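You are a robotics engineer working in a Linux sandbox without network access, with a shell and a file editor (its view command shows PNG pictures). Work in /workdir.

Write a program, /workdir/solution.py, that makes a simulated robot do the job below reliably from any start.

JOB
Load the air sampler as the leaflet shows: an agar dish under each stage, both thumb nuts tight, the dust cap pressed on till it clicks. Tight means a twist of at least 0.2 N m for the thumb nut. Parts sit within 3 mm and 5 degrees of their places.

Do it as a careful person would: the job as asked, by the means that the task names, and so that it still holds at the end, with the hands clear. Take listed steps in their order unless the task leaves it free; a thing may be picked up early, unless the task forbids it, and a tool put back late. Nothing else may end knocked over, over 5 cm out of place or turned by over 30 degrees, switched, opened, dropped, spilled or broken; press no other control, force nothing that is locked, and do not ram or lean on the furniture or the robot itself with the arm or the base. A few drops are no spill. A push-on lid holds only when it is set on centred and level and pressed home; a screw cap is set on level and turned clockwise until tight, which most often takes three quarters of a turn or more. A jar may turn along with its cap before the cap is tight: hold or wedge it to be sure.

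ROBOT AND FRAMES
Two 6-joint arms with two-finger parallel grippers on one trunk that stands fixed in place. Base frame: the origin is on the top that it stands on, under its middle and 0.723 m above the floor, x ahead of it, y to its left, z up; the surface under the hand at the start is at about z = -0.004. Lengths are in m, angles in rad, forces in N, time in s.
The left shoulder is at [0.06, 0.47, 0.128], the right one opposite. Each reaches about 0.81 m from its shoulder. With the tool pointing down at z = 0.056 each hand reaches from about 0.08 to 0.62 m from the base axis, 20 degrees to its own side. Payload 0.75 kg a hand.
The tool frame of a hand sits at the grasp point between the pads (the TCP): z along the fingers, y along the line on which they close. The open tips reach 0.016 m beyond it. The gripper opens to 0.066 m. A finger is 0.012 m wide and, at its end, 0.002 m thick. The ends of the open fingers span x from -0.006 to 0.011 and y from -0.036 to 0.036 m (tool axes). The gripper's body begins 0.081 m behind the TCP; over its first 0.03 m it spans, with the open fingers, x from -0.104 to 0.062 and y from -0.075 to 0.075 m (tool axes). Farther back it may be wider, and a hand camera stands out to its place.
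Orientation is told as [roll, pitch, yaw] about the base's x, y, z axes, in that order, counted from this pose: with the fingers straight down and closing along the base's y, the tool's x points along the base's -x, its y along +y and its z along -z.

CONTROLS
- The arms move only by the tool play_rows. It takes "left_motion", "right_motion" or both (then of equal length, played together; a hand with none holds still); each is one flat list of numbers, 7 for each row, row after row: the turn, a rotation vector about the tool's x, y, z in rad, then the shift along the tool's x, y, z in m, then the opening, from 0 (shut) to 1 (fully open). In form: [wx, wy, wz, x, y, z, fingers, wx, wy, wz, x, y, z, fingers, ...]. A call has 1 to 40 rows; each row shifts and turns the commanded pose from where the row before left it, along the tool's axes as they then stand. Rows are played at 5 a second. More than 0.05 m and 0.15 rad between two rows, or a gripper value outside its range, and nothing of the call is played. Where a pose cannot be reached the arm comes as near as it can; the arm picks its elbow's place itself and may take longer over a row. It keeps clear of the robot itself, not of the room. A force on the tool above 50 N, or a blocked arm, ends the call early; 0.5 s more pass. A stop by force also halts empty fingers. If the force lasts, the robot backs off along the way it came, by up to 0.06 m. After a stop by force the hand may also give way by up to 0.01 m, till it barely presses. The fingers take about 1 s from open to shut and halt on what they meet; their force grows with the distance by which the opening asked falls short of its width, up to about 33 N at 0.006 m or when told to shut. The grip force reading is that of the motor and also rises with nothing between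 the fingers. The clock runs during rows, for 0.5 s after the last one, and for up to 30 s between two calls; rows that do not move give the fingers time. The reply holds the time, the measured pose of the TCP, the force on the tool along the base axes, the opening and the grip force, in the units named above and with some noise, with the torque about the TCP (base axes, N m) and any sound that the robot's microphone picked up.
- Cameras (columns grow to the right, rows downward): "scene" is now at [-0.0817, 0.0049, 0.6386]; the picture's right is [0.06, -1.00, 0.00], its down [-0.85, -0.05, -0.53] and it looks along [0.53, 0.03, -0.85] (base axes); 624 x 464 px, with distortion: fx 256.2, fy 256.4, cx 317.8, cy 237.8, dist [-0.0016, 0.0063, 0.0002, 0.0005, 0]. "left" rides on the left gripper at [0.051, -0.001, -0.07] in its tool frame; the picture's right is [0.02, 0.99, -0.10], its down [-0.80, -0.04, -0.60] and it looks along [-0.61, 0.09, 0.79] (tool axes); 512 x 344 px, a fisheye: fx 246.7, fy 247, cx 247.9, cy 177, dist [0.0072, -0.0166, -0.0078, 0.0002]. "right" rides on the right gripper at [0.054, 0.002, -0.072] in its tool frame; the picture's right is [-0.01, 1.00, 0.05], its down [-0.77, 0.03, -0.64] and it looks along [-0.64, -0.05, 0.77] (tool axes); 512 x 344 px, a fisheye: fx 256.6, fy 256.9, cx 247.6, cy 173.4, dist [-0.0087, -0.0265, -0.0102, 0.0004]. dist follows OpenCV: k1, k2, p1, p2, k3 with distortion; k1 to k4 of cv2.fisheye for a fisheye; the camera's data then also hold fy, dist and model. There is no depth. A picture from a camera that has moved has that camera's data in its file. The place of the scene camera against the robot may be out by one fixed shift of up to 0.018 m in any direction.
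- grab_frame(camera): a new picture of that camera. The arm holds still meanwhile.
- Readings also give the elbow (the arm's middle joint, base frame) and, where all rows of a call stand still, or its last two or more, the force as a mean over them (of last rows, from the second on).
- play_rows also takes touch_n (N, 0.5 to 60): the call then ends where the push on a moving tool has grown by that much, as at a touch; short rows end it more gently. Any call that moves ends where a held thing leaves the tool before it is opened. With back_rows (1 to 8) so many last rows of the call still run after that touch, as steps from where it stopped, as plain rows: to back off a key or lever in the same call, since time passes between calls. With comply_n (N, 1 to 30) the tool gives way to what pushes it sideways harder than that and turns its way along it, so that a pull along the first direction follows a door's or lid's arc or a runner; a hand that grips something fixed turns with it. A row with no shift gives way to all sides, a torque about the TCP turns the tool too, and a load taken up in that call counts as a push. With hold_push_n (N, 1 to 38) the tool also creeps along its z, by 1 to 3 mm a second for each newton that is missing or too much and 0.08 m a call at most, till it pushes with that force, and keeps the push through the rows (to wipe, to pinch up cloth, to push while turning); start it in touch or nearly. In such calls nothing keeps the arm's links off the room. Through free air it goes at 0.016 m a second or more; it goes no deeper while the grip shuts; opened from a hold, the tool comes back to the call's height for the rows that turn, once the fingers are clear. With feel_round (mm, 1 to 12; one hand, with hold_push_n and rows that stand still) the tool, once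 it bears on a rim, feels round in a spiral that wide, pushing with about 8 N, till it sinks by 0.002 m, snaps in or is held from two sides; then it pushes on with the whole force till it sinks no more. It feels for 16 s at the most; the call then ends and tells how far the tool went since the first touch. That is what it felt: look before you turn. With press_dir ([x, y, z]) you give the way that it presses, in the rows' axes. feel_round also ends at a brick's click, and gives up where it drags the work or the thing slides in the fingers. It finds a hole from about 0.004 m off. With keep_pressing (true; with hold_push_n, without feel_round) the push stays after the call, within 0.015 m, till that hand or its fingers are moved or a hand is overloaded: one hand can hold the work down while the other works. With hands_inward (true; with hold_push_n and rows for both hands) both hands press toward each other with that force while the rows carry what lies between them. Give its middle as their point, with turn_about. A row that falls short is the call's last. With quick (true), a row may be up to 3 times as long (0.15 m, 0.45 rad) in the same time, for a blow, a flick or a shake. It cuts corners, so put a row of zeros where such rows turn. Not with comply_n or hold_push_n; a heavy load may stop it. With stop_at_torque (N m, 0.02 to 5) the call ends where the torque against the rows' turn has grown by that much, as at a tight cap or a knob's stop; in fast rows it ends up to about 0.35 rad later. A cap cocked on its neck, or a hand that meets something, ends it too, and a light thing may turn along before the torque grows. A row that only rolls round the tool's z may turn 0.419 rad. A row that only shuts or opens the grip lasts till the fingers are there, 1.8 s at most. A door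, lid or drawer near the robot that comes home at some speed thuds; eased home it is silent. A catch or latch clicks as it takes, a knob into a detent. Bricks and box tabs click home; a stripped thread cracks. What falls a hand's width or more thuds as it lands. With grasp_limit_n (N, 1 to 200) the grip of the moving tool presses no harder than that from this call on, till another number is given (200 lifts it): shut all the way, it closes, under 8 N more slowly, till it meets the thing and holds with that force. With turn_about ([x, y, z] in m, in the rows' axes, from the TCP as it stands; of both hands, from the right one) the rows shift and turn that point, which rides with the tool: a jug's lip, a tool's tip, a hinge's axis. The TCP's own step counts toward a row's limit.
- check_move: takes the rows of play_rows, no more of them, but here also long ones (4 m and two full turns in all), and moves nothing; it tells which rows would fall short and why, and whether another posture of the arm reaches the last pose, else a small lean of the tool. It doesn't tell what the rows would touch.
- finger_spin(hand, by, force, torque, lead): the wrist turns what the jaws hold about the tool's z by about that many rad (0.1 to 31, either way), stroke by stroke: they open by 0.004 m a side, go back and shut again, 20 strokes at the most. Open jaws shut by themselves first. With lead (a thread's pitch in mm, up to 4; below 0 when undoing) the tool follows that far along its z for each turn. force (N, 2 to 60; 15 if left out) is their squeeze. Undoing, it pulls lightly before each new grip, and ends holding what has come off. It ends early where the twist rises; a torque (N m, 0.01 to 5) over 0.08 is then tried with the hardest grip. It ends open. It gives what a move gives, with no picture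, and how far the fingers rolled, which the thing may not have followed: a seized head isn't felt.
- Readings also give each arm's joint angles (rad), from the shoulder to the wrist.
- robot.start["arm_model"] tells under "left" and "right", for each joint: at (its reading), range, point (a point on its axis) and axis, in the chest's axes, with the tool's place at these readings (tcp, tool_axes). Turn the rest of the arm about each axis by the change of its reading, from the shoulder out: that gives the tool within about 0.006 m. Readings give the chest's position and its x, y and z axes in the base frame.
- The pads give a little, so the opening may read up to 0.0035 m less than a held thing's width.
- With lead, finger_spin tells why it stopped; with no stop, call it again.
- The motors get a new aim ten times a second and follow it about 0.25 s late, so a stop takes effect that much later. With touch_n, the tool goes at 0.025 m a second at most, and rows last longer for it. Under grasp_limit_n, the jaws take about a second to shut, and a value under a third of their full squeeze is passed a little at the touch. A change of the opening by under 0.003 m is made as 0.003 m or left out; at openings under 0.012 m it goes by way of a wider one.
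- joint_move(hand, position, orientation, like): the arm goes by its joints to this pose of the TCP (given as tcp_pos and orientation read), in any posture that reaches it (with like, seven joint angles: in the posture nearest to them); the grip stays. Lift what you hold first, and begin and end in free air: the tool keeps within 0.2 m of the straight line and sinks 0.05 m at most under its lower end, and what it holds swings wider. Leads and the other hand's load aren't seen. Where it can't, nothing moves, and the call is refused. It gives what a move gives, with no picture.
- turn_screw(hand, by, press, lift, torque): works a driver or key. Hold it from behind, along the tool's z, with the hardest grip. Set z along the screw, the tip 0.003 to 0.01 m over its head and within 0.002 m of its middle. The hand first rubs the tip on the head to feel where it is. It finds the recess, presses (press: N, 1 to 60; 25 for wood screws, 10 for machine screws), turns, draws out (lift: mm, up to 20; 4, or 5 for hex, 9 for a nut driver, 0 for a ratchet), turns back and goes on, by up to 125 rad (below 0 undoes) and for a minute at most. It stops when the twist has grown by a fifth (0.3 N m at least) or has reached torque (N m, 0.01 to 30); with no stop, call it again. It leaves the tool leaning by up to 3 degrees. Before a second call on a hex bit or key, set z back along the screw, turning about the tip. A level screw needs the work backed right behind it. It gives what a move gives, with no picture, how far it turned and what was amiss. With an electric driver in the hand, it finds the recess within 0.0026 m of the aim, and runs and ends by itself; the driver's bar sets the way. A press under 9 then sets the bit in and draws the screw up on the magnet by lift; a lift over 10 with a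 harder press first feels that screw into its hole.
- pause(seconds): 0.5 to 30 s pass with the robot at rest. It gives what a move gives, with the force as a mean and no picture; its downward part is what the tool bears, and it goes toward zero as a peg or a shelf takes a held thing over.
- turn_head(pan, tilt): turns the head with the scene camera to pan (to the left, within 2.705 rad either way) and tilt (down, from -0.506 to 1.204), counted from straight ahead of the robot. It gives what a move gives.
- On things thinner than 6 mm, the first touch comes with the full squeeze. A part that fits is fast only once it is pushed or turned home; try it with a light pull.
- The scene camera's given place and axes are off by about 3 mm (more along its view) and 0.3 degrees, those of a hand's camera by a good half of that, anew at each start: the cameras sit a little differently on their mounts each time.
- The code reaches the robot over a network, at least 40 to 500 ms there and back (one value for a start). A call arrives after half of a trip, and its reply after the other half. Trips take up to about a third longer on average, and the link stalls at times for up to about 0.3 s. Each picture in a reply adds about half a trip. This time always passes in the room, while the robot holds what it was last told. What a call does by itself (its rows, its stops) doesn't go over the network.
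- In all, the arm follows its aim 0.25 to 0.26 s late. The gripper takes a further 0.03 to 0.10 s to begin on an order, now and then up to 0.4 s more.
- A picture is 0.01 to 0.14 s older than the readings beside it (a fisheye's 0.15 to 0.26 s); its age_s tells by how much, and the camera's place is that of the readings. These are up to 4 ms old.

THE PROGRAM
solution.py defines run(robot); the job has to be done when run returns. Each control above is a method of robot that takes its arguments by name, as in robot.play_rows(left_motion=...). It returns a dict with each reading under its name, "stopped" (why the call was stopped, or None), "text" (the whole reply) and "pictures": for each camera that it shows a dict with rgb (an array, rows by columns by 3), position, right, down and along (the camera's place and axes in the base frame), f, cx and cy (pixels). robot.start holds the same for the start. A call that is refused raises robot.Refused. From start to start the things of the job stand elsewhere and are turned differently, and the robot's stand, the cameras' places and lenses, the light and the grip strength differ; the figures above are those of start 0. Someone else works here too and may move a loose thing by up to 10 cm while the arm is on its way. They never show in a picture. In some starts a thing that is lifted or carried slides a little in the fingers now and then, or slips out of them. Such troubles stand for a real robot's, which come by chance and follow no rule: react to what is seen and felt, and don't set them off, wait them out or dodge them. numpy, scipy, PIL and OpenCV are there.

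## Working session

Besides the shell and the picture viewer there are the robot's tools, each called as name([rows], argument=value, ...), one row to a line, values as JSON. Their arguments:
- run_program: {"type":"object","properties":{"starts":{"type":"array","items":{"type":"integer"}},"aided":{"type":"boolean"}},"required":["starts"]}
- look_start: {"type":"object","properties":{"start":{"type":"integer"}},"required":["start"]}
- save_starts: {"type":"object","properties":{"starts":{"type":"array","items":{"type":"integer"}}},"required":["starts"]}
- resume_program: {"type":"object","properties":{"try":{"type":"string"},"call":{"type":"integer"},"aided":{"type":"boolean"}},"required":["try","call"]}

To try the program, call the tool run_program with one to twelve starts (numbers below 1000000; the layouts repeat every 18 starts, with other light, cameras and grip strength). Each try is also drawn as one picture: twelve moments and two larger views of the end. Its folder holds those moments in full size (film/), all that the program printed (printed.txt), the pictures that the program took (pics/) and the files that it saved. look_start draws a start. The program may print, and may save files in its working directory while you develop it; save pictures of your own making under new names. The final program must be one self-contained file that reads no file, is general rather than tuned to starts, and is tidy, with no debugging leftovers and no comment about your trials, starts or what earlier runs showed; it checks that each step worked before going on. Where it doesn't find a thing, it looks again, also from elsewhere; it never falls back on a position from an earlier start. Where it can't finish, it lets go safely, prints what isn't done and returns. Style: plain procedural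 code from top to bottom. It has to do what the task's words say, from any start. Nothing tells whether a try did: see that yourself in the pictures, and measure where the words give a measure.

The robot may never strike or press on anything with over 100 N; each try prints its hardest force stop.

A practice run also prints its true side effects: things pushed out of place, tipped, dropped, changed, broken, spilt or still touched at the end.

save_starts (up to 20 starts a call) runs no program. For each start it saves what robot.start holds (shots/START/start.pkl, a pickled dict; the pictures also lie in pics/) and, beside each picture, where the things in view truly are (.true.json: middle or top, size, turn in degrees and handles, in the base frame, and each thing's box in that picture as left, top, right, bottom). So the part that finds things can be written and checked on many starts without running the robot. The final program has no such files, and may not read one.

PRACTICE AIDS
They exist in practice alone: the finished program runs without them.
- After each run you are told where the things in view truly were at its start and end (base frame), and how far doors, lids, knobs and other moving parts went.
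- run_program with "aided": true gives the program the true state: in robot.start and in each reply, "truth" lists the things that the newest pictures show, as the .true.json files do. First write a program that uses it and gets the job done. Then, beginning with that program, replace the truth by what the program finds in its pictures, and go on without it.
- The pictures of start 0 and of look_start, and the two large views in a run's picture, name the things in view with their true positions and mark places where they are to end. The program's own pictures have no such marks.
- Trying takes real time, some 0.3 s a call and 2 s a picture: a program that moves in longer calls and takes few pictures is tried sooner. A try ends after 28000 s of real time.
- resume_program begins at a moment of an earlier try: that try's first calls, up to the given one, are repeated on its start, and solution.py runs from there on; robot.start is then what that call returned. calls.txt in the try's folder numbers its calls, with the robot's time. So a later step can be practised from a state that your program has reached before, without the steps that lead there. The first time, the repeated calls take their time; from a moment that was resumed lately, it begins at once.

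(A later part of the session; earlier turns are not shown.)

```bash
cd /workdir && cat src/2_filter.py src/3_vision.py
```

```text
# ---------------------------------------------------------------------------------------------
# The estimate: one state vector (world.state) with its covariance (world.doubt)
# ---------------------------------------------------------------------------------------------

def unknowns(spread):
    """Add unknowns with these standard deviations to the state and return their indices."""
    index = len(world.state) + np.arange(len(spread))
    world.state = np.pad(world.state, (0, len(spread)))
    world.doubt = np.pad(world.doubt, (0, len(spread)))
    loosen(index, spread)
    return index


def loosen(index, spread):
    world.doubt[index, index] += np.square(spread)


def spread_of(across, height, tilt, spin):
    return np.array([across, across, height, tilt, tilt, spin])


def new_thing(kind):
    return SimpleNamespace(kind=kind, base=None, seat=None, turn=np.eye(3), index=unknowns(np.zeros(6)))


def put(thing, base, local, spread):
    """Start a thing's estimate anew: at a local pose on the table, on the sampler or in a hand."""
    thing.base, thing.turn = base, local[:3, :3].copy()
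    world.state[thing.index] = np.concatenate([local[:3, 3], np.zeros(3)])
    world.doubt[thing.index, :] = world.doubt[:, thing.index] = 0
    loosen(thing.index, spread)


def scale():
    """Metres per nominal mm along a thing's x, y and z."""
    return MM * np.exp(world.state[world.size][[0, 0, 1]])


def table_height():
    return world.state[world.table[0]]


def true_tool(arm, joints=None):
    """Where the tool truly is when the motors read these angles."""
    joints = arm.joints if joints is None else joints
    state = world.state
    bent = joints + state[arm.offsets] + state[arm.sag] * weight_torques(arm, joints)
    return pose(state[arm.footing]) @ forward(arm, bent) @ from_vector(state[arm.wobble])


def joints_for(arm, tool):
    """What the motors read when the tool truly has this pose."""
    joints = wanted = inverse(arm, pose(-world.state[arm.footing]) @ tool
                              @ inv(from_vector(world.state[arm.wobble])))
    for _ in range(3):
        joints = wanted - world.state[arm.offsets] - world.state[arm.sag] * weight_torques(arm, joints)
    return joints


def where(thing):
    vector = world.state[thing.index]
    local = displaced(pose(turn=thing.turn), vector)
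    if thing.base == "table":
        return raised(local, table_height())
    if thing.base == "sampler":
        return where(world.sampler) @ pose(vector[:3] * scale() / MM, local[:3, :3])
    return true_tool(world.arms[thing.base]) @ local


def camera_pose(view):
    if view.camera == "scene":
        return (pose(world.state[world.head_shift]) @ view.given
                @ from_vector(world.state[world.head_mount]))
    arm = world.arms[view.camera]
    return true_tool(arm, view.joints) @ arm.bracket @ from_vector(world.state[arm.mount])


def let_wobble(arm):
    """The part of an arm's error that its model lacks is forgotten as the arm moves on."""
    kept = np.exp(-norm(arm.joints - arm.last_seen_at) / 0.8 - 0.01)
    world.state[arm.wobble] *= kept
    world.doubt[arm.wobble, :] *= kept
    world.doubt[:, arm.wobble] *= kept
    loosen(arm.wobble, np.sqrt(1 - kept ** 2) * spread_of(0.8 * MM, 0.8 * MM, 0.003, 0.003))
    arm.last_seen_at = arm.joints


def expectation(view, thing):
    """A thing's pose before the camera, and how that pose and its size depend on the state."""
    camera, place = camera_pose(view), where(thing)
    seen = inv(camera) @ place
    slopes = np.zeros((8, len(world.state)))
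    slopes[[6, 7], world.size] = thing.kind != "fingers", thing.kind in ("sampler", "cone")
    of_camera = world.errors[view.camera]
    of_thing = np.concatenate([thing.index, world.errors[thing.base]])
    for i in np.union1d(of_camera, of_thing):
        world.state[i] += 1e-6
        moved = (inv(camera_pose(view) if i in of_camera else camera)
                 @ (where(thing) if i in of_thing else place))
        world.state[i] -= 1e-6
        turn = moved[:3, :3] @ seen[:3, :3].T
        slopes[:6, i] = np.concatenate([(moved - seen)[:3, 3], turn[[2, 0, 1], [1, 2, 0]]]) / 1e-6
    return seen, slopes


def believe(match):
    """The Kalman step for a fitted outline."""
    cross = world.doubt @ match.slopes.T
    weight = inv(np.eye(8) + match.information @ (match.slopes @ cross + match.floor))
    world.state += cross @ weight @ match.pull
    gain = weight @ match.information
    world.doubt -= cross @ (gain + gain.T) @ cross.T / 2


def set_up(robot):
    start = robot.start
    vars(world).clear()
    world.robot, world.state, world.doubt = robot, np.zeros(0), np.zeros((0, 0))
    world.random = np.random.default_rng(0)
    world.table, world.size = unknowns([0.008]), unknowns([0.07, 0.07])
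    world.head_shift = unknowns([0.008] * 3)
    world.head_mount = unknowns(spread_of(0.002, 0.004, 0.005, 0.005))
    world.sampler = new_thing("sampler")
    world.parts = [new_thing(kind) for kind in ["dish"] * 6 + STAGES + ["bar", "cap", "nut", "nut", "cone"]]
    world.fingers = new_thing("fingers")
    world.clutter, world.mistakes = [], []
    world.errors = {"scene": np.concatenate([world.head_shift, world.head_mount]), "table": world.table,
                    "sampler": np.concatenate([world.table, world.size, world.sampler.index])}
    world.arms = {}
    for name, side in (("left", -1), ("right", 1)):
        arm = SimpleNamespace(
            name=name, side=side, shoulder=np.array([0.06, -0.47 * side, 0.128]), grip=1.0, way=np.zeros(6),
            offsets=unknowns([0.012, 0.015, 0.02, 0.035, 0.035, 0.035]),
            sag=unknowns([1e-5, 0.002, 0.004, 0.008, 0.008, 1e-5]), footing=unknowns([0.003] * 3),
            wobble=unknowns(spread_of(0.8 * MM, 0.8 * MM, 0.003, 0.003)),
            mount=unknowns(spread_of(MM, 2.2 * MM, 0.002, 0.0025)))
        world.arms[name] = arm
        world.errors[name] = np.arange(arm.offsets[0], arm.mount[-1] + 1)
    take_readings(start)
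    for arm in world.arms.values():
        arm.bracket = inv(forward(arm, arm.joints)) @ given_pose(start["pictures"][arm.name])
        arm.last_seen_at = arm.aim = arm.joints


def take_readings(reply):
    for name, arm in world.arms.items():
        turn = Rotation.from_euler("xyz", reply[name + "_orientation"]).as_matrix() @ FINGERS_DOWN
        arm.joints = inverse(arm, pose(reply[name + "_tcp_pos"], turn))
        arm.opening, arm.force = reply[name + "_opening"], reply[name + "_contact_force"]
    return reply


# ---------------------------------------------------------------------------------------------
# Pictures: cameras, ray casting and the fit of a thing's outline
# ---------------------------------------------------------------------------------------------

# From RGB to brightness (given less weight, for the shading) and two colour differences.
OPPONENT = np.array([[0.3, 0.3, 0.3], [0.707, -0.707, 0.0], [0.408, 0.408, -0.816]], np.float32)


def given_pose(picture):
    left, _, right = np.linalg.svd(np.array([picture["right"], picture["down"], picture["along"]]).T)
    return pose(picture["position"], left @ right)


def distort(lens, flat):
    """Apply the lens to ideal picture coordinates (for a fisheye, angles off its axis)."""
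    k = lens["dist"]
    r2 = np.minimum((flat ** 2).sum(-1, keepdims=True), 2.0 if lens["model"] == "fisheye" else 4.0)
    if lens["model"] == "fisheye":
        return flat * (1 + r2 * (k[0] + r2 * (k[1] + r2 * (k[2] + r2 * k[3]))))
    skew = np.array([k[3], k[2]])
    return flat * (1 + r2 * (k[0] + r2 * (k[1] + r2 * k[4])) + 2 * flat @ skew[:, None]) + r2 * skew


def project(view, points):
    """Pixels of points that are given in the camera's frame."""
    flat = points[..., :2] / np.maximum(points[..., 2:], 1e-3)
    if view.lens["model"] == "fisheye":
        off_axis = norm(points[..., :2], axis=-1, keepdims=True)
        flat = unit(points[..., :2]) * np.arctan2(off_axis, points[..., 2:])
    return distort(view.lens, flat) * view.focal + view.centre


def rays(view, pixels):
    flat = wanted = (pixels - view.centre) / view.focal
    for _ in range(10):
        flat = flat + wanted - distort(view.lens, flat)
    if view.lens["model"] == "fisheye":
        angle = norm(flat, axis=-1, keepdims=True)
        return np.concatenate([unit(flat) * np.sin(angle), np.cos(angle)], -1)
    return unit(np.concatenate([flat, np.ones_like(flat[..., :1])], -1))


def sample(image, pixels):
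    return cv2.remap(image, pixels.astype(np.float32), None, cv2.INTER_LINEAR)


def finger_points(corners, side, opening):
    return (corners * MM + [0, opening / 2, 0]) * [1, side, 1]


def make_view(camera, picture):
    rgb = np.asarray(picture["rgb"], np.float32)
    view = SimpleNamespace(camera=camera, lens=picture, given=given_pose(picture), colours=rgb @ OPPONENT.T,
                           focal=np.array([picture["f"], picture["fy"]]),
                           centre=np.array([picture["cx"], picture["cy"]]), levels={})
    hue, saturation, value = cv2.split(cv2.cvtColor(cv2.GaussianBlur(rgb, (0, 0), 0.6), cv2.COLOR_RGB2HSV))
    bluish = (abs(hue - 205) < 22) & (value > 90) & (saturation * value > 22) & (saturation < 0.58)
    table = [np.median(plane[bluish]) for plane in (hue, saturation, value)] if bluish.sum() > 500 else [205, 0.3, 180]
    view.hsv = np.dstack([np.interp(hue, [0, 160, table[0], 235, 360], [0, 160, 205, 235, 360]),
                          np.interp(saturation, [0, table[1], 0.65, 1], [0, 0.3, 0.65, 1]),
                          value / table[2]]).astype(np.float32)
    tints = np.reshape(list(PAINTS.values()), (1, -1, 3, 2)).mean(-1) * [1, 1, table[2]]
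    view.tints = cv2.cvtColor(np.float32(np.where(tints < 0, tints + 360, tints)), cv2.COLOR_HSV2RGB)[0] @ OPPONENT.T
    view.frame = np.zeros(rgb.shape[:2], np.float32)
    cv2.fillConvexPoly(view.frame, cv2.convexHull(cv2.findNonZero(np.uint8(value > 30))), 1)
    view.frame = cv2.erode(view.frame, np.ones((9, 9)), borderValue=0)
    view.free = view.frame.copy()
    if camera != "scene":
        arm = world.arms[camera]
        view.joints = arm.joints = inverse(arm, view.given @ inv(arm.bracket))
        corners = np.vstack([FINGER_OUTLINE, FINGER_ROOT, FINGER_OUTLINE[:1]])
        rim = np.linspace(corners[:-1], corners[1:], 8, axis=1).reshape(-1, 3)
        for side in (-1, 1):
            points = carry(inv(camera_pose(view)) @ true_tool(arm), finger_points(rim, side, arm.opening))
            pixels = np.int32(project(view, points).round())
            cv2.fillPoly(view.free, [pixels], 0)
            cv2.polylines(view.free, [pixels], True, 0, 9)
    for arm in world.arms.values():
        let_wobble(arm)
    loosen(world.size, [0.0004, 0.0008])
    return view


def likeness(view, paint):
    """How well each pixel goes with a paint, from 0 to 1."""
    if paint == "hole":
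        return np.clip(cv2.morphologyEx(view.hsv[..., 2], cv2.MORPH_BLACKHAT, np.ones((15, 15))) / 0.3, 0, 1)
    low, high = np.reshape(PAINTS[paint], (3, 2)).T
    off = view.hsv - (low + high) / 2
    off[..., 0] = (off[..., 0] + 180) % 360 - 180
    beyond = (abs(off) - (high - low) / 2) / [5, 0.08, 0.1]
    return np.clip(1 - beyond, 0, 1).prod(-1).astype(np.float32)


def through_round(eye, ways, radius, flare=0.0):
    """Where rays enter and leave an endless upright cylinder or cone (radius at the eye's height)."""
    growth = flare * ways[:, 2]
    a = (ways[:, :2] ** 2).sum(1) - growth ** 2 + 1e-12
    b = ways[:, :2] @ eye[:2] - radius * growth
    square = b * b - a * (eye[:2] @ eye[:2] - radius ** 2)
    root = np.sqrt(np.maximum(square, 0))
    enter = np.where((a < 0) & (growth < 0), -np.inf, (-b - root) / a)
    leave = np.where((a < 0) & (growth > 0), np.inf, (-b + root) / a)
    return np.where(square > 0, enter, np.inf), leave


def first_hit(solid, eye, ways):
    eye = eye - [0, solid.y, 0]
    corners = np.array([[-solid.a, -solid.b, solid.foot], [solid.a, solid.b, solid.top]])
    near, far = np.sort((corners[:, None] - eye) / (ways + 1e-12), axis=0)
    if solid.square:
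        enter, leave = near.max(1), far.min(1)
    else:
        flare = (solid.b - solid.a) / (solid.top - solid.foot)
        enter, leave = through_round(eye, ways, solid.a + flare * (eye[2] - solid.foot), flare)
        enter, leave = np.maximum(enter, near[:, 2]), np.minimum(leave, far[:, 2])
    for y, radius in solid.bores:
        into, out = through_round(eye - [0, y, 0], ways, radius)
        enter = np.where((into < enter) & (enter < out), out, enter)
    return np.where((enter > 0) & (enter < leave), enter, np.inf)


def known_things():
    return [thing for thing in [world.sampler] + world.parts if thing.base]


def cast(view, pixels, things):
    """The distance and the paint that these things would show at the pixels."""
    camera = camera_pose(view)
    ways = rays(view, pixels.reshape(-1, 2)) @ camera[:3, :3].T
    depth, paint = np.full(len(ways), np.inf), np.full(len(ways), PAINT["table"])
    for thing in things:
        place = where(thing)
        eye, local = (camera[:3, 3] - place[:3, 3]) @ place[:3, :3] / scale(), ways @ place[:3, :3] / scale()
        extent = max(np.hypot(abs(s.y) + np.hypot(s.a, s.b), s.top) for s in SHAPES[thing.kind])
        if eye @ eye - ((unit(local) @ eye) ** 2).max(initial=0) < extent ** 2:
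            for solid in SHAPES[thing.kind]:
                hit = first_hit(solid, eye, local)
                paint[hit < depth] = PAINT[solid.paint]
                depth = np.minimum(depth, hit)
    return depth.reshape(pixels.shape[:-1]), paint.reshape(pixels.shape[:-1])


def line_edge(start, end, spacing):
    """An edge is given as rows of a point and the edge's direction there."""
    count = int(np.clip(norm(end - start) / spacing, 0, 24))
    points = start + np.outer((np.arange(count) + 0.5) / max(count, 1), end - start)
    return np.hstack([points, np.tile(unit(end - start), (count, 1))])


def circle_edge(y, z, radius, spacing):
    count = int(np.clip(2 * np.pi * radius / spacing, 10, 90))
    turns = about(2, np.arange(count) * 2 * np.pi / count)
    return np.hstack([radius * turns[:, :, 0] + [0, y, z], turns[:, :, 1]])


def solid_edges(solid, eye, spacing):
    levels = [(solid.top, solid.b), (solid.foot, solid.a)][:2 if solid.top - solid.foot > 1 else 1]
    edges = [circle_edge(solid.y + y, z, radius, spacing) for y, radius in solid.bores for z, _ in levels]
    if solid.square:
        corners = np.array([[1, 1, 0], [1, -1, 0], [-1, -1, 0], [-1, 1, 0]]) * [solid.a, solid.b, 0.0]
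        for corner, following in zip(corners, np.roll(corners, 1, axis=0)):
            edges += [line_edge(corner + UP * z, following + UP * z, spacing) for z, _ in levels]
            edges.append(line_edge(corner + UP * solid.foot, corner + UP * solid.top, spacing))
        return edges
    edges += [circle_edge(solid.y, z, radius, spacing) for z, radius in levels]
    eye = eye - [0, solid.y, 0]
    at_eye = solid.a + (solid.b - solid.a) * (eye[2] - solid.foot) / (solid.top - solid.foot)
    if abs(at_eye) < norm(eye[:2]):
        for side in (-1, 1):
            out = about(2, heading(eye) + side * np.arccos(at_eye / norm(eye[:2])))[:, 0]
            edges.append(line_edge(out * solid.a + [0, solid.y, solid.foot],
                                   out * solid.b + [0, solid.y, solid.top], spacing))
    return edges


def normals_of(view, seen, edges):
    pixels = project(view, carry(seen, edges[:, :3]))
    along = unit(project(view, carry(seen, edges[:, :3] + 1e-5 * unit(edges[:, 3:]))) - pixels)
    return pixels, along[:, ::-1] * [1, -1]


def outline(view, thing, seen):
    """The thing's edges that are in sight and part two paints, and the colour step across each."""
    if thing.kind == "fingers":
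        edges = []
        for side in (-1, 1):
            corners = finger_points(FINGER_OUTLINE, side, world.arms[view.camera].opening)[::side]
            edges += [line_edge(a, b, 1.2 * MM) for a, b in zip(corners[:-1], corners[1:])]
        edges = np.vstack(edges)
        edges = edges[sample(view.frame, normals_of(view, seen, edges)[0][None])[0] > 0.99]
        return edges, np.tile([60.0, 0, 0], (len(edges), 1))
    eye = inv(seen)[:3, 3] / scale()
    edges = []
    for solid in SHAPES[thing.kind]:
        edges += solid_edges(solid, eye, 3 * norm(eye - [0, solid.y, solid.top]) / view.focal[0])
    edges = np.vstack(edges) * np.tile(scale(), 2)
    pixels, normals = normals_of(view, seen, edges)
    depth, paint = cast(view, pixels + np.multiply.outer([0, -0.5, 0.5], normals), known_things())
    shown = ((depth[0] > norm(carry(seen, edges[:, :3]), axis=1) - MM) & (paint[1] != paint[2])
             & (sample(view.free, pixels[None])[0] > 0.99))
    if thing.kind == "dish":
        shown &= (paint[1:] == PAINT["agar"]).any(0)
    return edges[shown], (view.tints[paint[2]] - view.tints[paint[1]])[shown]


def likely_shifts(view, pixels, normals, steps, doubt):
    """Scores and shifts in the picture, within the doubt, at which the outline meets most edges."""
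    reach = int(np.clip(3.5 * np.sqrt(np.linalg.eigvalsh(doubt)[-1]), 2, 60))
    stride = 1 + reach // 25
    axis = np.arange(-reach, reach + 1, stride)
    shifts = np.stack(np.meshgrid(axis, axis), -1)
    score = np.zeros(shifts.shape[:2], np.float32)
    some = slice(None, None, 1 + len(pixels) // 120)
    for pixel, normal, step in zip(pixels[some], normals[some], steps[some]):
        across = (0.5 + stride) * normal
        rise = sample(view.colours, pixel + across + shifts) - sample(view.colours, pixel - across + shifts)
        score += np.clip(rise @ unit(step) / (0.5 * norm(step) + 5), -0.3, 1) / len(pixels[some])
    score -= 0.01 * (shifts @ inv(doubt + np.eye(2)) * shifts).sum(-1)
    peaks = (score >= cv2.dilate(score, np.ones((5, 5)))) & (score >= score.max() - 0.15)
    return zip(score[peaks], shifts[peaks])


def first_guesses(view, seen, edges, steps, prior):
    """Where to begin the fit: a search over shifts and over the most doubtful change of shape."""
    pixels, normals = normals_of(view, seen, edges)
    slopes = pixel_slopes(view, seen, edges)
    drift, across = slopes.mean(0), (slopes * normals[..., None]).sum(1)
    doubt = drift @ prior @ drift.T
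    by_shift = prior @ drift.T @ inv(doubt + 0.3 * np.eye(2))
    coupled = across @ (prior - by_shift @ drift @ prior)
    spreads = np.sqrt(abs((coupled * across).sum(1)))
    count = int(min(spreads.max() / 1.8, 5))
    guesses = []
    for multiple in np.arange(-count, count + 1) * 2.5 / (count + 0.5):
        change = multiple * coupled[spreads.argmax()] / spreads.max()
        for score, shift in likely_shifts(view, pixels + slopes @ change, normals, steps, doubt):
            guesses.append((score - 0.003 * multiple ** 2, change + by_shift @ shift))
    guesses.sort(key=lambda guess: -guess[0])
    return [change for score, change in guesses[:3] if score > guesses[0][0] - 0.15]


def nearest_edges(view, pixels, normals, steps, reach):
    """For each outline point, the distance along its normal to a like edge, and its clearness."""
    offsets = np.arange(-reach - 1.5, reach + 1.6, 0.5)
    line = pixels[:, None] + offsets[:, None] * normals[:, None]
    along = normals[:, None, ::-1] * [1, -1]
    profile = sum(sample(view.colours, line + k * along) for k in (-1, 0, 1)) / 3
    profile = (profile * unit(steps)[:, None]).sum(-1)
    rise = (profile[:, 4:] + profile[:, 3:-1] - profile[:, 1:-3] - profile[:, :-4]) / 3
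    offsets, before, here, after = offsets[3:-3], rise[:, :-2], rise[:, 1:-1], rise[:, 2:]
    peaks = np.maximum(here, 0) * (here >= before) * (here > after)
    best = np.arange(len(pixels)), (peaks * np.exp(-(offsets / reach) ** 2)).argmax(1)
    fine = (after - before)[best] / np.maximum((2 * here - before - after)[best], 1e-6) / 4
    clearness = np.clip((peaks[best] - 1.5) / (0.08 * norm(steps, axis=1) + 1.5), 0, 1)
    return offsets[best[1]] + np.clip(fine, -0.5, 0.5), clearness


def pixel_slopes(view, seen, edges):
    """How the edges' pixels move with the thing's shift, turn, width and height."""
    points = carry(seen, edges[:, :3])
    moves = [np.tile(axis, (len(edges), 1)) for axis in np.eye(3)]
    moves += [np.cross(axis, points - seen[:3, 3]) for axis in np.eye(3)]
    moves += [edges[:, :3] * grown @ seen[:3, :3].T for grown in ([1, 1, 0], [0, 0, 1])]
    return np.moveaxis(project(view, points + 1e-6 * np.array(moves)) - project(view, points), 0, -1) / 1e-6


def refine(view, seen, edges, steps, prior, change):
    """Pull the outline onto the picture's edges by robust least squares."""
    firmness = inv(prior)
    for reach in (6, 4, 3, 2, 2):
        now, grown = displaced(seen, change), edges * np.exp(change[[6, 6, 7, 6, 6, 7]])
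        pixels, normals = normals_of(view, now, grown)
        slopes = (pixel_slopes(view, now, grown) * normals[..., None]).sum(1)
        offsets, clearness = nearest_edges(view, pixels, normals, steps, reach)
        step = np.zeros(8)
        for tolerance in np.geomspace(reach, 0.4 * reach, 5):
            weights = clearness / (1 + ((offsets - slopes @ step) / tolerance) ** 2) ** 2
            information = slopes.T @ (slopes * weights[:, None]) * min(3, 150 / len(edges))
            pull = slopes.T @ (weights * offsets) * min(3, 150 / len(edges))
            step = solve(information + firmness, pull - firmness @ change)
        change = change + step
    quality = np.mean(clearness * (abs(offsets - slopes @ step) < 1))
    return SimpleNamespace(change=change, prior=prior, information=information, quality=quality,
                           pull=(information + firmness) @ change,
                           surprise=np.sqrt(change @ firmness @ change), pixels=pixels)


def fit(view, thing):
    """Fit a thing's outline near its expected place; None if too little of it is in sight."""
    seen = inv(camera_pose(view)) @ where(thing)
    edges, steps = outline(view, thing, seen)
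    if len(edges) < 10:
        return None
    seen, slopes = expectation(view, thing)
    pixels = project(view, carry(seen, edges[:, :3]))
    middle = carry(seen, edges[:, :3]).mean(0)
    blur = 0.2 / norm(pixels.std(0)) + 5 / norm(pixels.std(0)) ** 2
    floor = np.diag(np.square([0.001 * norm(middle)] * 3 + [min(2 * blur, 0.1)] * 3 + [min(blur, 0.12), min(3 * blur, 0.15)]))
    floor *= 0.01 if thing.kind == "fingers" else 1
    prior = floor + slopes @ world.doubt @ slopes.T
    matches = []
    for change in first_guesses(view, seen, edges, steps, prior):
        match = refine(view, seen, edges, steps, prior, change)
        if abs(match.pixels - pixels).max() > 2.5:
            anew = outline_after(view, thing, slopes, match)
            match = refine(view, seen, *anew, prior, match.change) if len(anew[0]) >= 10 else match
        match.slopes, match.floor = slopes, floor
        matches.append(match)
    return max(matches, key=lambda match: match.quality - 0.005 * match.surprise ** 2)


def outline_after(view, thing, slopes, match):
    """The outline as it would be if the match were believed, at the present size."""
    state, size = world.state, scale()
    world.state = state + world.doubt @ slopes.T @ solve(match.prior, match.change)
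    edges, steps = outline(view, thing, inv(camera_pose(view)) @ where(thing))
    if thing.kind != "fingers":
        edges = edges * np.tile(size / scale(), 2)
    world.state = state
    return edges, steps


def convincing(match, kind):
    least = {"cone": 0.3, "sampler": 0.45}.get(kind, 0.6)
    return bool(match and match.quality > least and match.surprise < 5.5)


def measure(view, thing):
    """Update the estimate from a thing's outline: True if seen, False if missing, None if hidden."""
    match = fit(view, thing)
    if convincing(match, thing.kind):
        believe(match)
    return match and convincing(match, thing.kind)
```

```bash
cd /workdir && cat src/4_find.py
```

```text
# ---------------------------------------------------------------------------------------------
# Finding things on the table
# ---------------------------------------------------------------------------------------------

CELL = 2.5 * MM
TABLE_GRID = np.stack(np.meshgrid(np.arange(-0.12, 0.8, CELL), np.arange(-0.8, 0.8, CELL), 0.0,
                                  indexing="ij"), -1)[:, :, 0].astype(np.float32)


def laid_flat(view, image, height):
    """An image as seen from straight above, true to scale at a height over the table."""
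    level = round(height / (4 * MM))
    if level not in view.levels:
        seen = inv(camera_pose(view)) @ pose(UP * (table_height() + level * 4 * MM))
        view.levels[level] = project(view, carry(seen, TABLE_GRID)).astype(np.float32)
    return sample(image, view.levels[level])


def share(image, stencil):
    return cv2.filter2D(image, -1, np.float32(stencil) / stencil.sum())


def unexplained(view):
    """The pixels that show neither a finger nor a known thing."""
    spare = view.free.copy()
    for thing in known_things():
        seen = inv(camera_pose(view)) @ where(thing)
        for solid in SHAPES[thing.kind]:
            points = carry(seen, np.vstack(solid_edges(solid, UP, 4.0))[:, :3] * scale())
            if points[:, 2].min() > 0:
                hull = cv2.convexHull(np.int32(project(view, points).round().clip(-9999, 9999)))
                cv2.fillConvexPoly(spare, hull, 0)
                cv2.polylines(spare, [hull], True, 0, 2)
    return spare


def plan_view(kind, spin):
    """The stencil and the height of each telling paint of a thing, as seen from above."""
    solids = [solid for solid in SHAPES[kind] if solid.paint not in ("rod", "clear")]
    half = int(max(np.hypot(solid.a, solid.b) for solid in solids) * scale()[0] / CELL) + 10
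    cells = np.moveaxis(np.mgrid[-half:half + 1, -half:half + 1, :1], 0, -1).reshape(-1, 3)
    eye = 1e5 * UP
    ways = unit(cells * CELL / scale() @ about(2, spin) - eye)
    hits = np.array([first_hit(solid, eye, ways) for solid in solids]).reshape(-1, 2 * half + 1, 2 * half + 1)
    paints = np.where(np.isfinite(hits.min(0)), np.array([s.paint for s in solids])[hits.argmin(0)], "")
    return [(paint, paints == paint, (eye[2] - hits.min(0)[paints == paint].mean()) * scale()[2])
            for paint in dict.fromkeys(solid.paint for solid in solids) if (paints == paint).sum() > 12]


def candidates(view, kind, count):
    """The poses on the table at which the picture's colours go best with a kind of thing."""
    spare = unexplained(view)
    table = laid_flat(view, likeness(view, "table") * spare, 0)
    ground = laid_flat(view, spare if kind == "bar" else spare * (1 - likeness(view, "black")), 0)
    spins = np.arange(-np.pi / 2, np.pi / 2, np.pi / 24) if SHAPES[kind][0].square else [0.0]
    flats, scores = {}, []
    for spin in spins:
        areas = plan_view(kind, spin)
        gap = cv2.distanceTransform(1 - np.uint8(sum(stencil for _, stencil, _ in areas)), cv2.DIST_L2, 3)
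        around = (gap > 3.5) & (gap < 9)
        score = np.minimum(share(table, around) / (share(ground, around) + 0.05), 1) ** 2
        for paint, stencil, height in areas:
            if paint not in flats:
                flats[paint] = cv2.dilate(laid_flat(view, likeness(view, paint) * spare, height), None)
            score = score * share(flats[paint], stencil)
        scores.append(score)
    best = cv2.GaussianBlur(np.max(scores, axis=0), (0, 0), 0.8)
    rows, columns = np.nonzero((best >= cv2.dilate(best, np.ones((15, 15)))) & (best > 0.05))
    order = np.argsort(-best[rows, columns])[:count]
    return [(best[i, j], pose(TABLE_GRID[i, j], about(2, spins[np.argmax([s[i, j] for s in scores])])))
            for i, j in zip(rows[order], columns[order])]


def hue_of(view, stage):
    ring = carry(where(stage), circle_edge(0, STAGE_STEP, 28, 2)[:, :3] * scale())
    pixels = project(view, carry(inv(camera_pose(view)), ring))[None].round()
    hue, saturation, _ = sample(view.hsv, pixels)[0].T
    weights = sample(likeness(view, stage.kind), pixels)[0] * saturation ** 2 + 1e-9
    return np.average((hue + 180) % 360 - 180, weights=weights)


def search(view, least):
    """Look all over a picture for the things whose place is not known."""
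    for kind in ["sampler"] + STAGES + ["dish", "bar", "cap", "nut", "cone"]:
        missing = [thing for thing in [world.sampler] + world.parts if thing.kind == kind and not thing.base]
        for score, place in candidates(view, kind, len(missing) + 3) if missing else []:
            mistaken = any(kind == other and norm(place[:2, 3] - at) < 0.012 for other, at in world.mistakes)
            if missing and score > least and not mistaken:
                put(missing[0], "table", place, spread_of(5 * MM, 0.1 * MM, 0.001, 0.06))
                match = fit(view, missing[0])
                if convincing(match, kind):
                    loosen(missing[0].index[:2], 0.1)
                    believe(match)
                    missing[0].hue = hue_of(view, missing[0]) if kind in STAGES else None
                    missing.pop(0)
                else:
                    missing[0].base = None
    # The light shifts all hues alike, so red and orange are told apart by comparing the two.
    alike = [part for part in world.parts if part.kind in ("red", "orange") and part.base == "table"]
    if len(alike) == 2:
        alike.sort(key=lambda part: part.hue)
        alike[0].kind, alike[1].kind = "red", "orange"


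def find_leaflet(view):
    """The corners of the leaflet, clockwise from top left: a pale rectangle that stands on the table."""
    camera, sheets = camera_pose(view), []
    paleness = view.hsv[..., 2] * (1 - view.hsv[..., 1]) ** 2
    for least in np.arange(0.6, 1.3, 0.05):
        for contour in cv2.findContours(np.uint8(paleness > least), cv2.RETR_EXTERNAL, cv2.CHAIN_APPROX_NONE)[0]:
            if cv2.contourArea(contour) > 5000:
                filled = cv2.drawContours(np.uint8(0 * paleness), [contour], 0, 1, -1)
                inside = np.argwhere(cv2.morphologyEx(filled, cv2.MORPH_OPEN, np.ones((7, 7))))[:, ::-1]
                pixels = inside[(inside @ [[-1, 1, 1, -1], [-1, -1, 1, 1]]).argmax(0)]
                ways = rays(view, pixels) @ camera[:3, :3].T
                ways[:3] *= (np.linalg.pinv(ways[:3].T * [1, -1, 1]) @ ways[3])[:, None]
                corners = camera[:3, 3] + ways * (table_height() - camera[2, 3]) / ways[2:, 2].mean()
                across, upward = corners[2] - corners[3], corners[0] - corners[3]
                flaw = (abs(unit(across)[2]) + abs(unit(across) @ unit(upward))
                        + abs(cv2.contourArea(pixels) / len(inside) - 1))
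                if flaw < 0.2 and 0.3 < norm(across) < 0.6 and unit(upward)[2] > 0.6:
                    sheets.append((flaw - np.log(len(inside)), corners))
    return min(sheets, key=lambda sheet: sheet[0], default=[None])[-1]


def on_leaflet(across, down):
    """A grid of points on the leaflet, at these fractions of its width and height."""
    top_left, top_right, _, foot_left = world.leaflet
    return top_left + across[:, None] * (top_right - top_left) + down[:, None, None] * (foot_left - top_left)


def read_leaflet(view):
    """The stages from the bottom up, by the hue of the one that each of panels 2 to 7 adds."""
    def colours(across, down):
        pixels = project(view, carry(inv(camera_pose(view)), on_leaflet(across, down)))
        return np.float32(sample(view.lens["rgb"], pixels)).reshape(-1, 3)

    span = np.linspace(-0.05, 0.05, 15)
    paper = np.percentile(colours(0.5 + 9 * span, 0.5 + 9 * span), 70, axis=0)
    hues = []
    for row, column in (divmod(panel, 5) for panel in range(1, 7)):
        patch = colours(0.114 + 0.193 * column + span, 0.26 + 0.29 * row + span) / paper
        tint = np.average(patch, axis=0, weights=(np.ptp(patch, axis=1) / (patch.max(1) + 0.1)) ** 4 + 1e-9)
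        hues.append((cv2.cvtColor(np.float32([[tint]]), cv2.COLOR_RGB2HSV)[0, 0, 0] + 45) % 360)
    return [STAGES[sum(other > hue for other in hues)] for hue in hues]


def find_clutter(view):
    """Upright cylinders (x, y, radius, top) that cover whatever else stands on the table."""
    smooth = cv2.GaussianBlur(view.colours, (0, 0), 1.2)
    edgy = norm(cv2.morphologyEx(smooth, cv2.MORPH_GRADIENT, np.ones((3, 3))), axis=2) > 0.04 * smooth[..., 0]
    known = cv2.dilate(view.free - unexplained(view), np.ones((9, 9))) > 0
    plain = cv2.erode(np.uint8((likeness(view, "table") > 0.3) & ~edgy | known), None)
    _, regions, stats, _ = cv2.connectedComponentsWithStats(plain, connectivity=4)
    bare = np.uint8(regions == 1 + stats[1:, cv2.CC_STAT_AREA].argmax())
    table = cv2.erode(cv2.fillConvexPoly(0 * bare, cv2.convexHull(cv2.findNonZero(bare)), 1), np.ones((5, 5)))
    sheet = np.int32(project(view, carry(inv(camera_pose(view)), world.leaflet)))
    cv2.polylines(cv2.fillConvexPoly(bare, sheet, 1), [sheet], True, 1, 9)
    covered = np.float32(1 - cv2.erode(cv2.dilate(bare, np.ones((9, 9))), np.ones((5, 5))))
    feet = TABLE_GRID[::6, ::6].reshape(-1, 3) + UP * table_height()
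    camera = camera_pose(view)
    heights = np.arange(0, 0.34, 0.01)
    columns = project(view, carry(inv(camera), feet[:, None] + heights[:, None] * UP))
    tops = 0.01 * np.cumprod(sample(1 - covered, columns) < 0.5, axis=1).sum(1)
    nearer = project(view, carry(inv(camera), feet + 0.09 * unit((camera[:3, 3] - feet) * [1, 1, 0])))
    robot = cv2.dilate(likeness(view, "black"), np.ones((9, 9)))
    stands = ((tops > 0.085) & (sample(table, columns)[:, 0] > 0) & (sample(covered, nearer[None])[0] < 0.5)
              & ((sample(robot, columns)[:, :6].mean(1) < 0.5) | (feet[:, 0] > 0.24)))
    return [(x, y, 0.007, z + top - 0.02) for (x, y, z), top in zip(feet[stands], tops[stands])
            if np.hypot(x, y) > 0.1]
```

```bash
cd /workdir && cat src/5_motion.py
```

```text
# ---------------------------------------------------------------------------------------------
# Moving the soft arms
# ---------------------------------------------------------------------------------------------

PARKED = np.array([0.1, -0.5, 1.4, 0.0, 1.7, 0.1])

# Tiny steps are followed exactly only along with a larger move, such as this turn of the wrist.
WIGGLE = np.array([0, 0, 0, 0, 0, 0.025])

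# Balls (x, y, z, radius in mm, tool frame) that cover the hand; a finger's y counts from its pad.
FINGER_BALLS = np.array([[3.5 + side * x, y, z, radius] for side in (-1, 1) for x, y, z, radius in [
    (3.5, 1, 15, 2), (4.5, 3, 7, 4), (6.5, 5, -3, 6), (8.5, 9, -17, 9), (12, 15, -36, 13), (11, 22, -60, 18)]])
BODY_BALLS = np.array([[x, y, -93, 14] for x in (-20, 12) for y in range(-63, 64, 18)]
                      + [[x, y, z, 18] for x in (-90, -65) for y in (-7, 7) for z in (-104, -126)]
                      + [[-38, 0, -119, 18], [34, 0, -79, 16], [50, 0, -79, 16]]
                      + [[0, 0, z, 40] for z in (-135, -165, -200)])


def lead(arm, joints, way):
    """Where friction and weight leave each joint, counted from its aim, after a move that way."""
    torques = weight_torques(arm, joints)
    friction = np.array([2.5, 8, 9, 4, 4, 3]) + np.array([0, 1.4, 0, 0, 0, 0]) * abs(torques)
    return 0.001 * (np.array([0, 2.8, 1.3, 0, 0, 0]) * torques - way * friction)


def synchronise(arm):
    """Make the arm's aim the pose that it is in."""
    arm.aim = arm.joints
    tool = arm.commanded = forward(arm, arm.joints)
    try:
        take_readings(world.robot.joint_move(
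            hand=arm.name, position=tool[:3, 3].tolist(),
            orientation=Rotation.from_matrix(tool[:3, :3] @ FINGERS_DOWN).as_euler("xyz").tolist()))
    except world.robot.Refused:
        take_readings(world.robot.pause(seconds=0.5))


def rows_through(arm, aims):
    """Rows are taken to four decimals, so each makes up for the rounding of the one before."""
    rows = []
    for before, after in zip([arm.aim] + aims, aims):
        for count in range(1, 200):
            tools = forward(arm, np.linspace(before, after, count + 1))
            moves = np.array([difference(*pair) for pair in zip(tools[1:], tools)])
            if norm(moves[:, :3], axis=1).max() < 0.049 and norm(moves[:, 3:], axis=1).max() < 0.148:
                break
        for tool in tools[1:]:
            move = difference(inv(arm.commanded) @ tool, pose()).round(4)
            arm.commanded = arm.commanded @ from_vector(move)
            rows.append([*move[3:], *move[:3], arm.grip])
    return rows


def play(arm, aims, still=0, **options):
    """Send the aim through these joint angles; a call that is cut short is a setback."""
    rows = rows_through(arm, aims) + [[0.0] * 6 + [arm.grip]] * still
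    arm.aim = aims[-1] if aims else arm.aim
    for first in range(0, len(rows), 40):
        motion = {arm.name + "_motion": np.ravel(rows[first:first + 40]).tolist()}
        reply = take_readings(world.robot.play_rows(**motion, **options))
        if reply["stopped"] or any("out of reach" in key for key in reply):
            synchronise(arm)
            raise Setback(f"the {arm.name} arm was stopped: {reply['stopped'] or 'out of reach'}")
    return reply


def follow(arm, path, **options):
    """Move the joints along a path, aiming ahead of it by what friction holds them back."""
    aims = []
    for before, after in zip([arm.joints, *path], path):
        arm.way = np.where(abs(after - before) > 3e-4, np.sign(after - before), arm.way)
        if not aims:
            aims.append(before - lead(arm, before, arm.way))
        aims.append(after - lead(arm, after, arm.way))
    return play(arm, aims, **options)


def set_grip(arm, opening, **options):
    arm.grip = float(min(opening / FULL_OPENING, 1))
    return play(arm, [], still=3, **options)


def glide(arm, *tools, pace=7 * MM, **options):
    """Move the tool along straight lines through these poses."""
    path = []
    for start, tool in zip([true_tool(arm), *tools], tools):
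        move = difference(tool, start)
        count = 1 + int(max(norm(move[:3]) / pace, norm(move[3:]) / 0.1))
        path += [joints_for(arm, displaced(start, move * part)) for part in np.arange(1, count + 1) / count]
    return follow(arm, np.clip(path, JOINT_LOW - 0.02, JOINT_HIGH + 0.02), **options)


def come_down(arm, tool):
    """Reach a pose from straight above, so that the joints are set to go on downward."""
    return glide(arm, raised(tool, 7 * MM), tool, pace=6 * MM)


def nudge(arm, goal, pivot, sink=0.0):
    """Sink a little, while the light wrist joints steer a frame on the tool over its goal."""
    now = true_tool(arm) @ pivot
    off = 0.75 * difference(goal, now)
    step = joints_for(arm, displaced(now, [0, 0, -sink, *off[3:5] * min(sink / 0.008, 0.5), 0]) @ inv(pivot)) - arm.joints
    slopes = np.array([difference(true_tool(arm, arm.joints + 1e-5 * axis) @ pivot, now) / 1e-5
                       for axis in np.eye(6)[3:]]).T
    step[3:] += solve(slopes[[0, 1, 5]], off[[0, 1, 5]])
    return play(arm, [arm.aim + step / 2 + WIGGLE, arm.aim + step - WIGGLE, arm.aim + step])


def centre(arm, goal, pivot, within):
    """Nudge until the frame is over its goal."""
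    for _ in range(5):
        off = difference(goal, true_tool(arm) @ pivot)
        if norm(off[:2]) + abs(off[5]) * (0.05 if holds(arm, "bar") else 0.005) < within:
            return
        nudge(arm, goal, pivot)


def bearing(arm):
    """The upward force on the tool that the shoulder and the elbow each feel beyond their friction."""
    elbow, _, tool = links(arm, arm.joints)
    levers = norm((tool[:3, 3] - [arm.shoulder, elbow])[:, :2], axis=1)
    held_back = arm.aim + lead(arm, arm.joints, 1) - arm.joints
    return held_back[1:3] * [265, 227] / np.maximum(levers, 0.3)


def lower(arm, goal, pivot, stride=3.5 * MM, press=5):
    """Go straight down to the goal unless something bears the tool; return the height over it."""
    unborne = np.maximum(bearing(arm), 3)
    height = (true_tool(arm) @ pivot - goal)[2, 3]
    while height > MM and (bearing(arm) - unborne).max() < press and arm.force[2] < 15 + press:
        sink = np.clip(0.6 * height, 1.3 * MM, stride)
        nudge(arm, goal, pivot, sink)
        before, height = height, (true_tool(arm) @ pivot - goal)[2, 3]
        if before - height > 0.6 * sink:
            unborne = np.clip(bearing(arm) + [0, 1.5], 0, 12)
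    return height


def load(arm):
    return next((part for part in world.parts if part.base == arm.name), None)


def holds(arm, kind):
    return any(part.base == arm.name and part.kind == kind for part in world.parts)


def obstacles(but=()):
    """Upright cylinders (x, y, radius, top) that cover all that the hands must not touch."""
    found = [(0, 0, 0.06, 0.12), (-0.01, 0, 0.04, 1.0)] + world.clutter
    found += [(*arm.shoulder[:2], 0.06, 0.17) for arm in world.arms.values()]
    found += [(x, y, 0.008, z) for x, y, z in carry(where(world.sampler), HOSE_BARB * scale())]
    for thing in known_things():
        if thing.base not in world.arms and not any(thing is other for other in but):
            for solid in SHAPES[thing.kind]:
                radius = 12 if solid.square else max(solid.a, solid.b)
                xs, ys = [np.linspace(9 - half, half - 9, int(half / 9) + 1) if solid.square else [0]
                          for half in (solid.a, solid.b)]
                tops = carry(where(thing), [np.array([x, solid.y + y, solid.top]) * scale() for x in xs for y in ys])
                found += [(x, y, radius * scale()[0], z) for x, y, z in tops if solid.paint not in ("hole", "sieve")]
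    return np.array(found, np.float32)


def hand_balls(opening, part=None, pivot=None):
    balls = [BODY_BALLS * MM]
    for side in (-1, 1):
        balls.append(np.column_stack([finger_points(FINGER_BALLS[:, :3], side, opening), FINGER_BALLS[:, 3] * MM]))
    if part:
        rim = np.vstack(solid_edges(SHAPES[part.kind][0]._replace(foot=0, top=1, bores=()), UP, 14))[:, :3]
        underside = carry(pivot, np.vstack([rim, rim * [0.3, 1, 1]]) * scale())
        balls.append(np.column_stack([underside, np.full(len(underside), MM)]))
    return np.vstack(balls)


def clearance(arm, path, balls, cylinders):
    """For each set of joint angles, the arm's least gaps to the cylinders and to the table."""
    elbow, wrist, tool = links(arm, path)
    points = np.float32(np.hstack([carry(tool, balls[:, :3]), np.linspace(wrist, elbow, 6, axis=1),
                                   np.linspace(elbow, arm.shoulder, 5, axis=1)[:, 1:3]]))
    radii = np.float32(np.append(balls[:, 3], np.full(8, 0.04)))
    low, high = points.min(1)[:, None] - 0.08, points.max(1)[:, None] + 0.08
    near = cylinders[((cylinders[:, [0, 1, 3]] > low).all(2) & (cylinders[:, :2] < high[..., :2]).all(2)).any(0)]
    beside = np.hypot(points[..., :1] - near[:, 0], points[..., 1:2] - near[:, 1]) - near[:, 2]
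    gaps = np.maximum(beside, points[..., 2:] - near[:, 3]).min(2, initial=0.1) - radii
    return gaps.min(1), (points[..., 2] - radii).min(1) - table_height()


def travel(arm, goal):
    """Go to these joint angles along a short way that keeps clear of everything."""
    part = load(arm)
    balls = hand_balls(arm.opening, part, part and inv(true_tool(arm)) @ where(part))
    cylinders = obstacles()
    ends = np.array([arm.joints, goal])
    errors = np.array([inverse(arm, true_tool(arm, joints)) - joints for joints in ends])
    errors = (errors + np.pi) % (2 * np.pi) - np.pi

    def trace(corners):
        corners = np.vstack([ends[0], np.clip(corners, JOINT_LOW, JOINT_HIGH), ends[1]])
        marks = np.append(0, np.cumsum(norm(np.diff(corners, axis=0) * [0.45, 0.4, 0.3, 0.2, 0.2, 0.1], axis=1)))
        along = np.linspace(0, marks[-1], 3 + int(marks[-1] / 0.02))
        path = np.column_stack([np.interp(along, marks, column) for column in corners.T])
        gaps = np.minimum(*clearance(arm, path + np.linspace(*errors, len(path)), balls, cylinders))
        tight = (np.maximum(0.035 - gaps, 0) / 0.012) ** 3 + 50 * np.maximum(lean(forward(arm, path)) - 0.7, 0)
        return SimpleNamespace(corners=corners[1:-1], path=path, gaps=gaps, excess=marks[-1] * tight.mean(),
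                               cost=marks[-1] * (1 + tight.mean()))

    def lifted(joints, height):
        tool = raised(forward(arm, joints), height)
        return np.clip(inverse(arm, tool), JOINT_LOW, JOINT_HIGH)

    best = trace(np.linspace(*ends, 5)[1:-1])
    for height in (0.03, 0.08, 0.15, 0.24):
        if best.excess > 0.05:
            tops = [lifted(joints, height) for joints in ends]
            best = min(best, trace(np.linspace(*tops, 3)), key=lambda way: way.cost)
    needed = min(0.018, best.gaps[0] - 2 * MM, best.gaps[-1] - 2 * MM)
    for attempt in range(500):
        if best.gaps.min() > needed and (best.excess < 0.05 or attempt > 40):
            break
        scatter = world.random.normal(size=(3, 6)) * (world.random.random((3, 1)) < 0.5)
        best = min(best, trace(best.corners + scatter * world.random.choice([0.04, 0.12, 0.4])),
                   key=lambda way: way.cost)
    if best.gaps.min() < min(needed - 2 * MM, 6 * MM):
        raise Setback(f"no clear way for the {arm.name} arm")
    last = len(best.path) - 1
    paces = np.clip(best.gaps / 0.022, 0.5, 2.0)
    stops = [0.0]
    while stops[-1] < last:
        pace = paces[max(int(stops[-1]) - 1, 0):int(stops[-1]) + 4].min()
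        stops.append(min(stops[-1] + min(pace, 0.4 + stops[-1] / 2, 0.15 + (last - stops[-1]) / 3), last))
    follow(arm, np.column_stack([np.interp(stops[1:], np.arange(last + 1), column) for column in best.path.T]))


def park(arm):
    if abs(arm.joints - PARKED).max() > 0.1:
        travel(arm, PARKED)


def go_to(arm, tool):
    """Take the tool to a pose, once the other arm is out of the way."""
    for other in world.arms.values():
        if other is not arm:
            park(other)
    travel(arm, np.clip(joints_for(arm, tool), JOINT_LOW, JOINT_HIGH))
```

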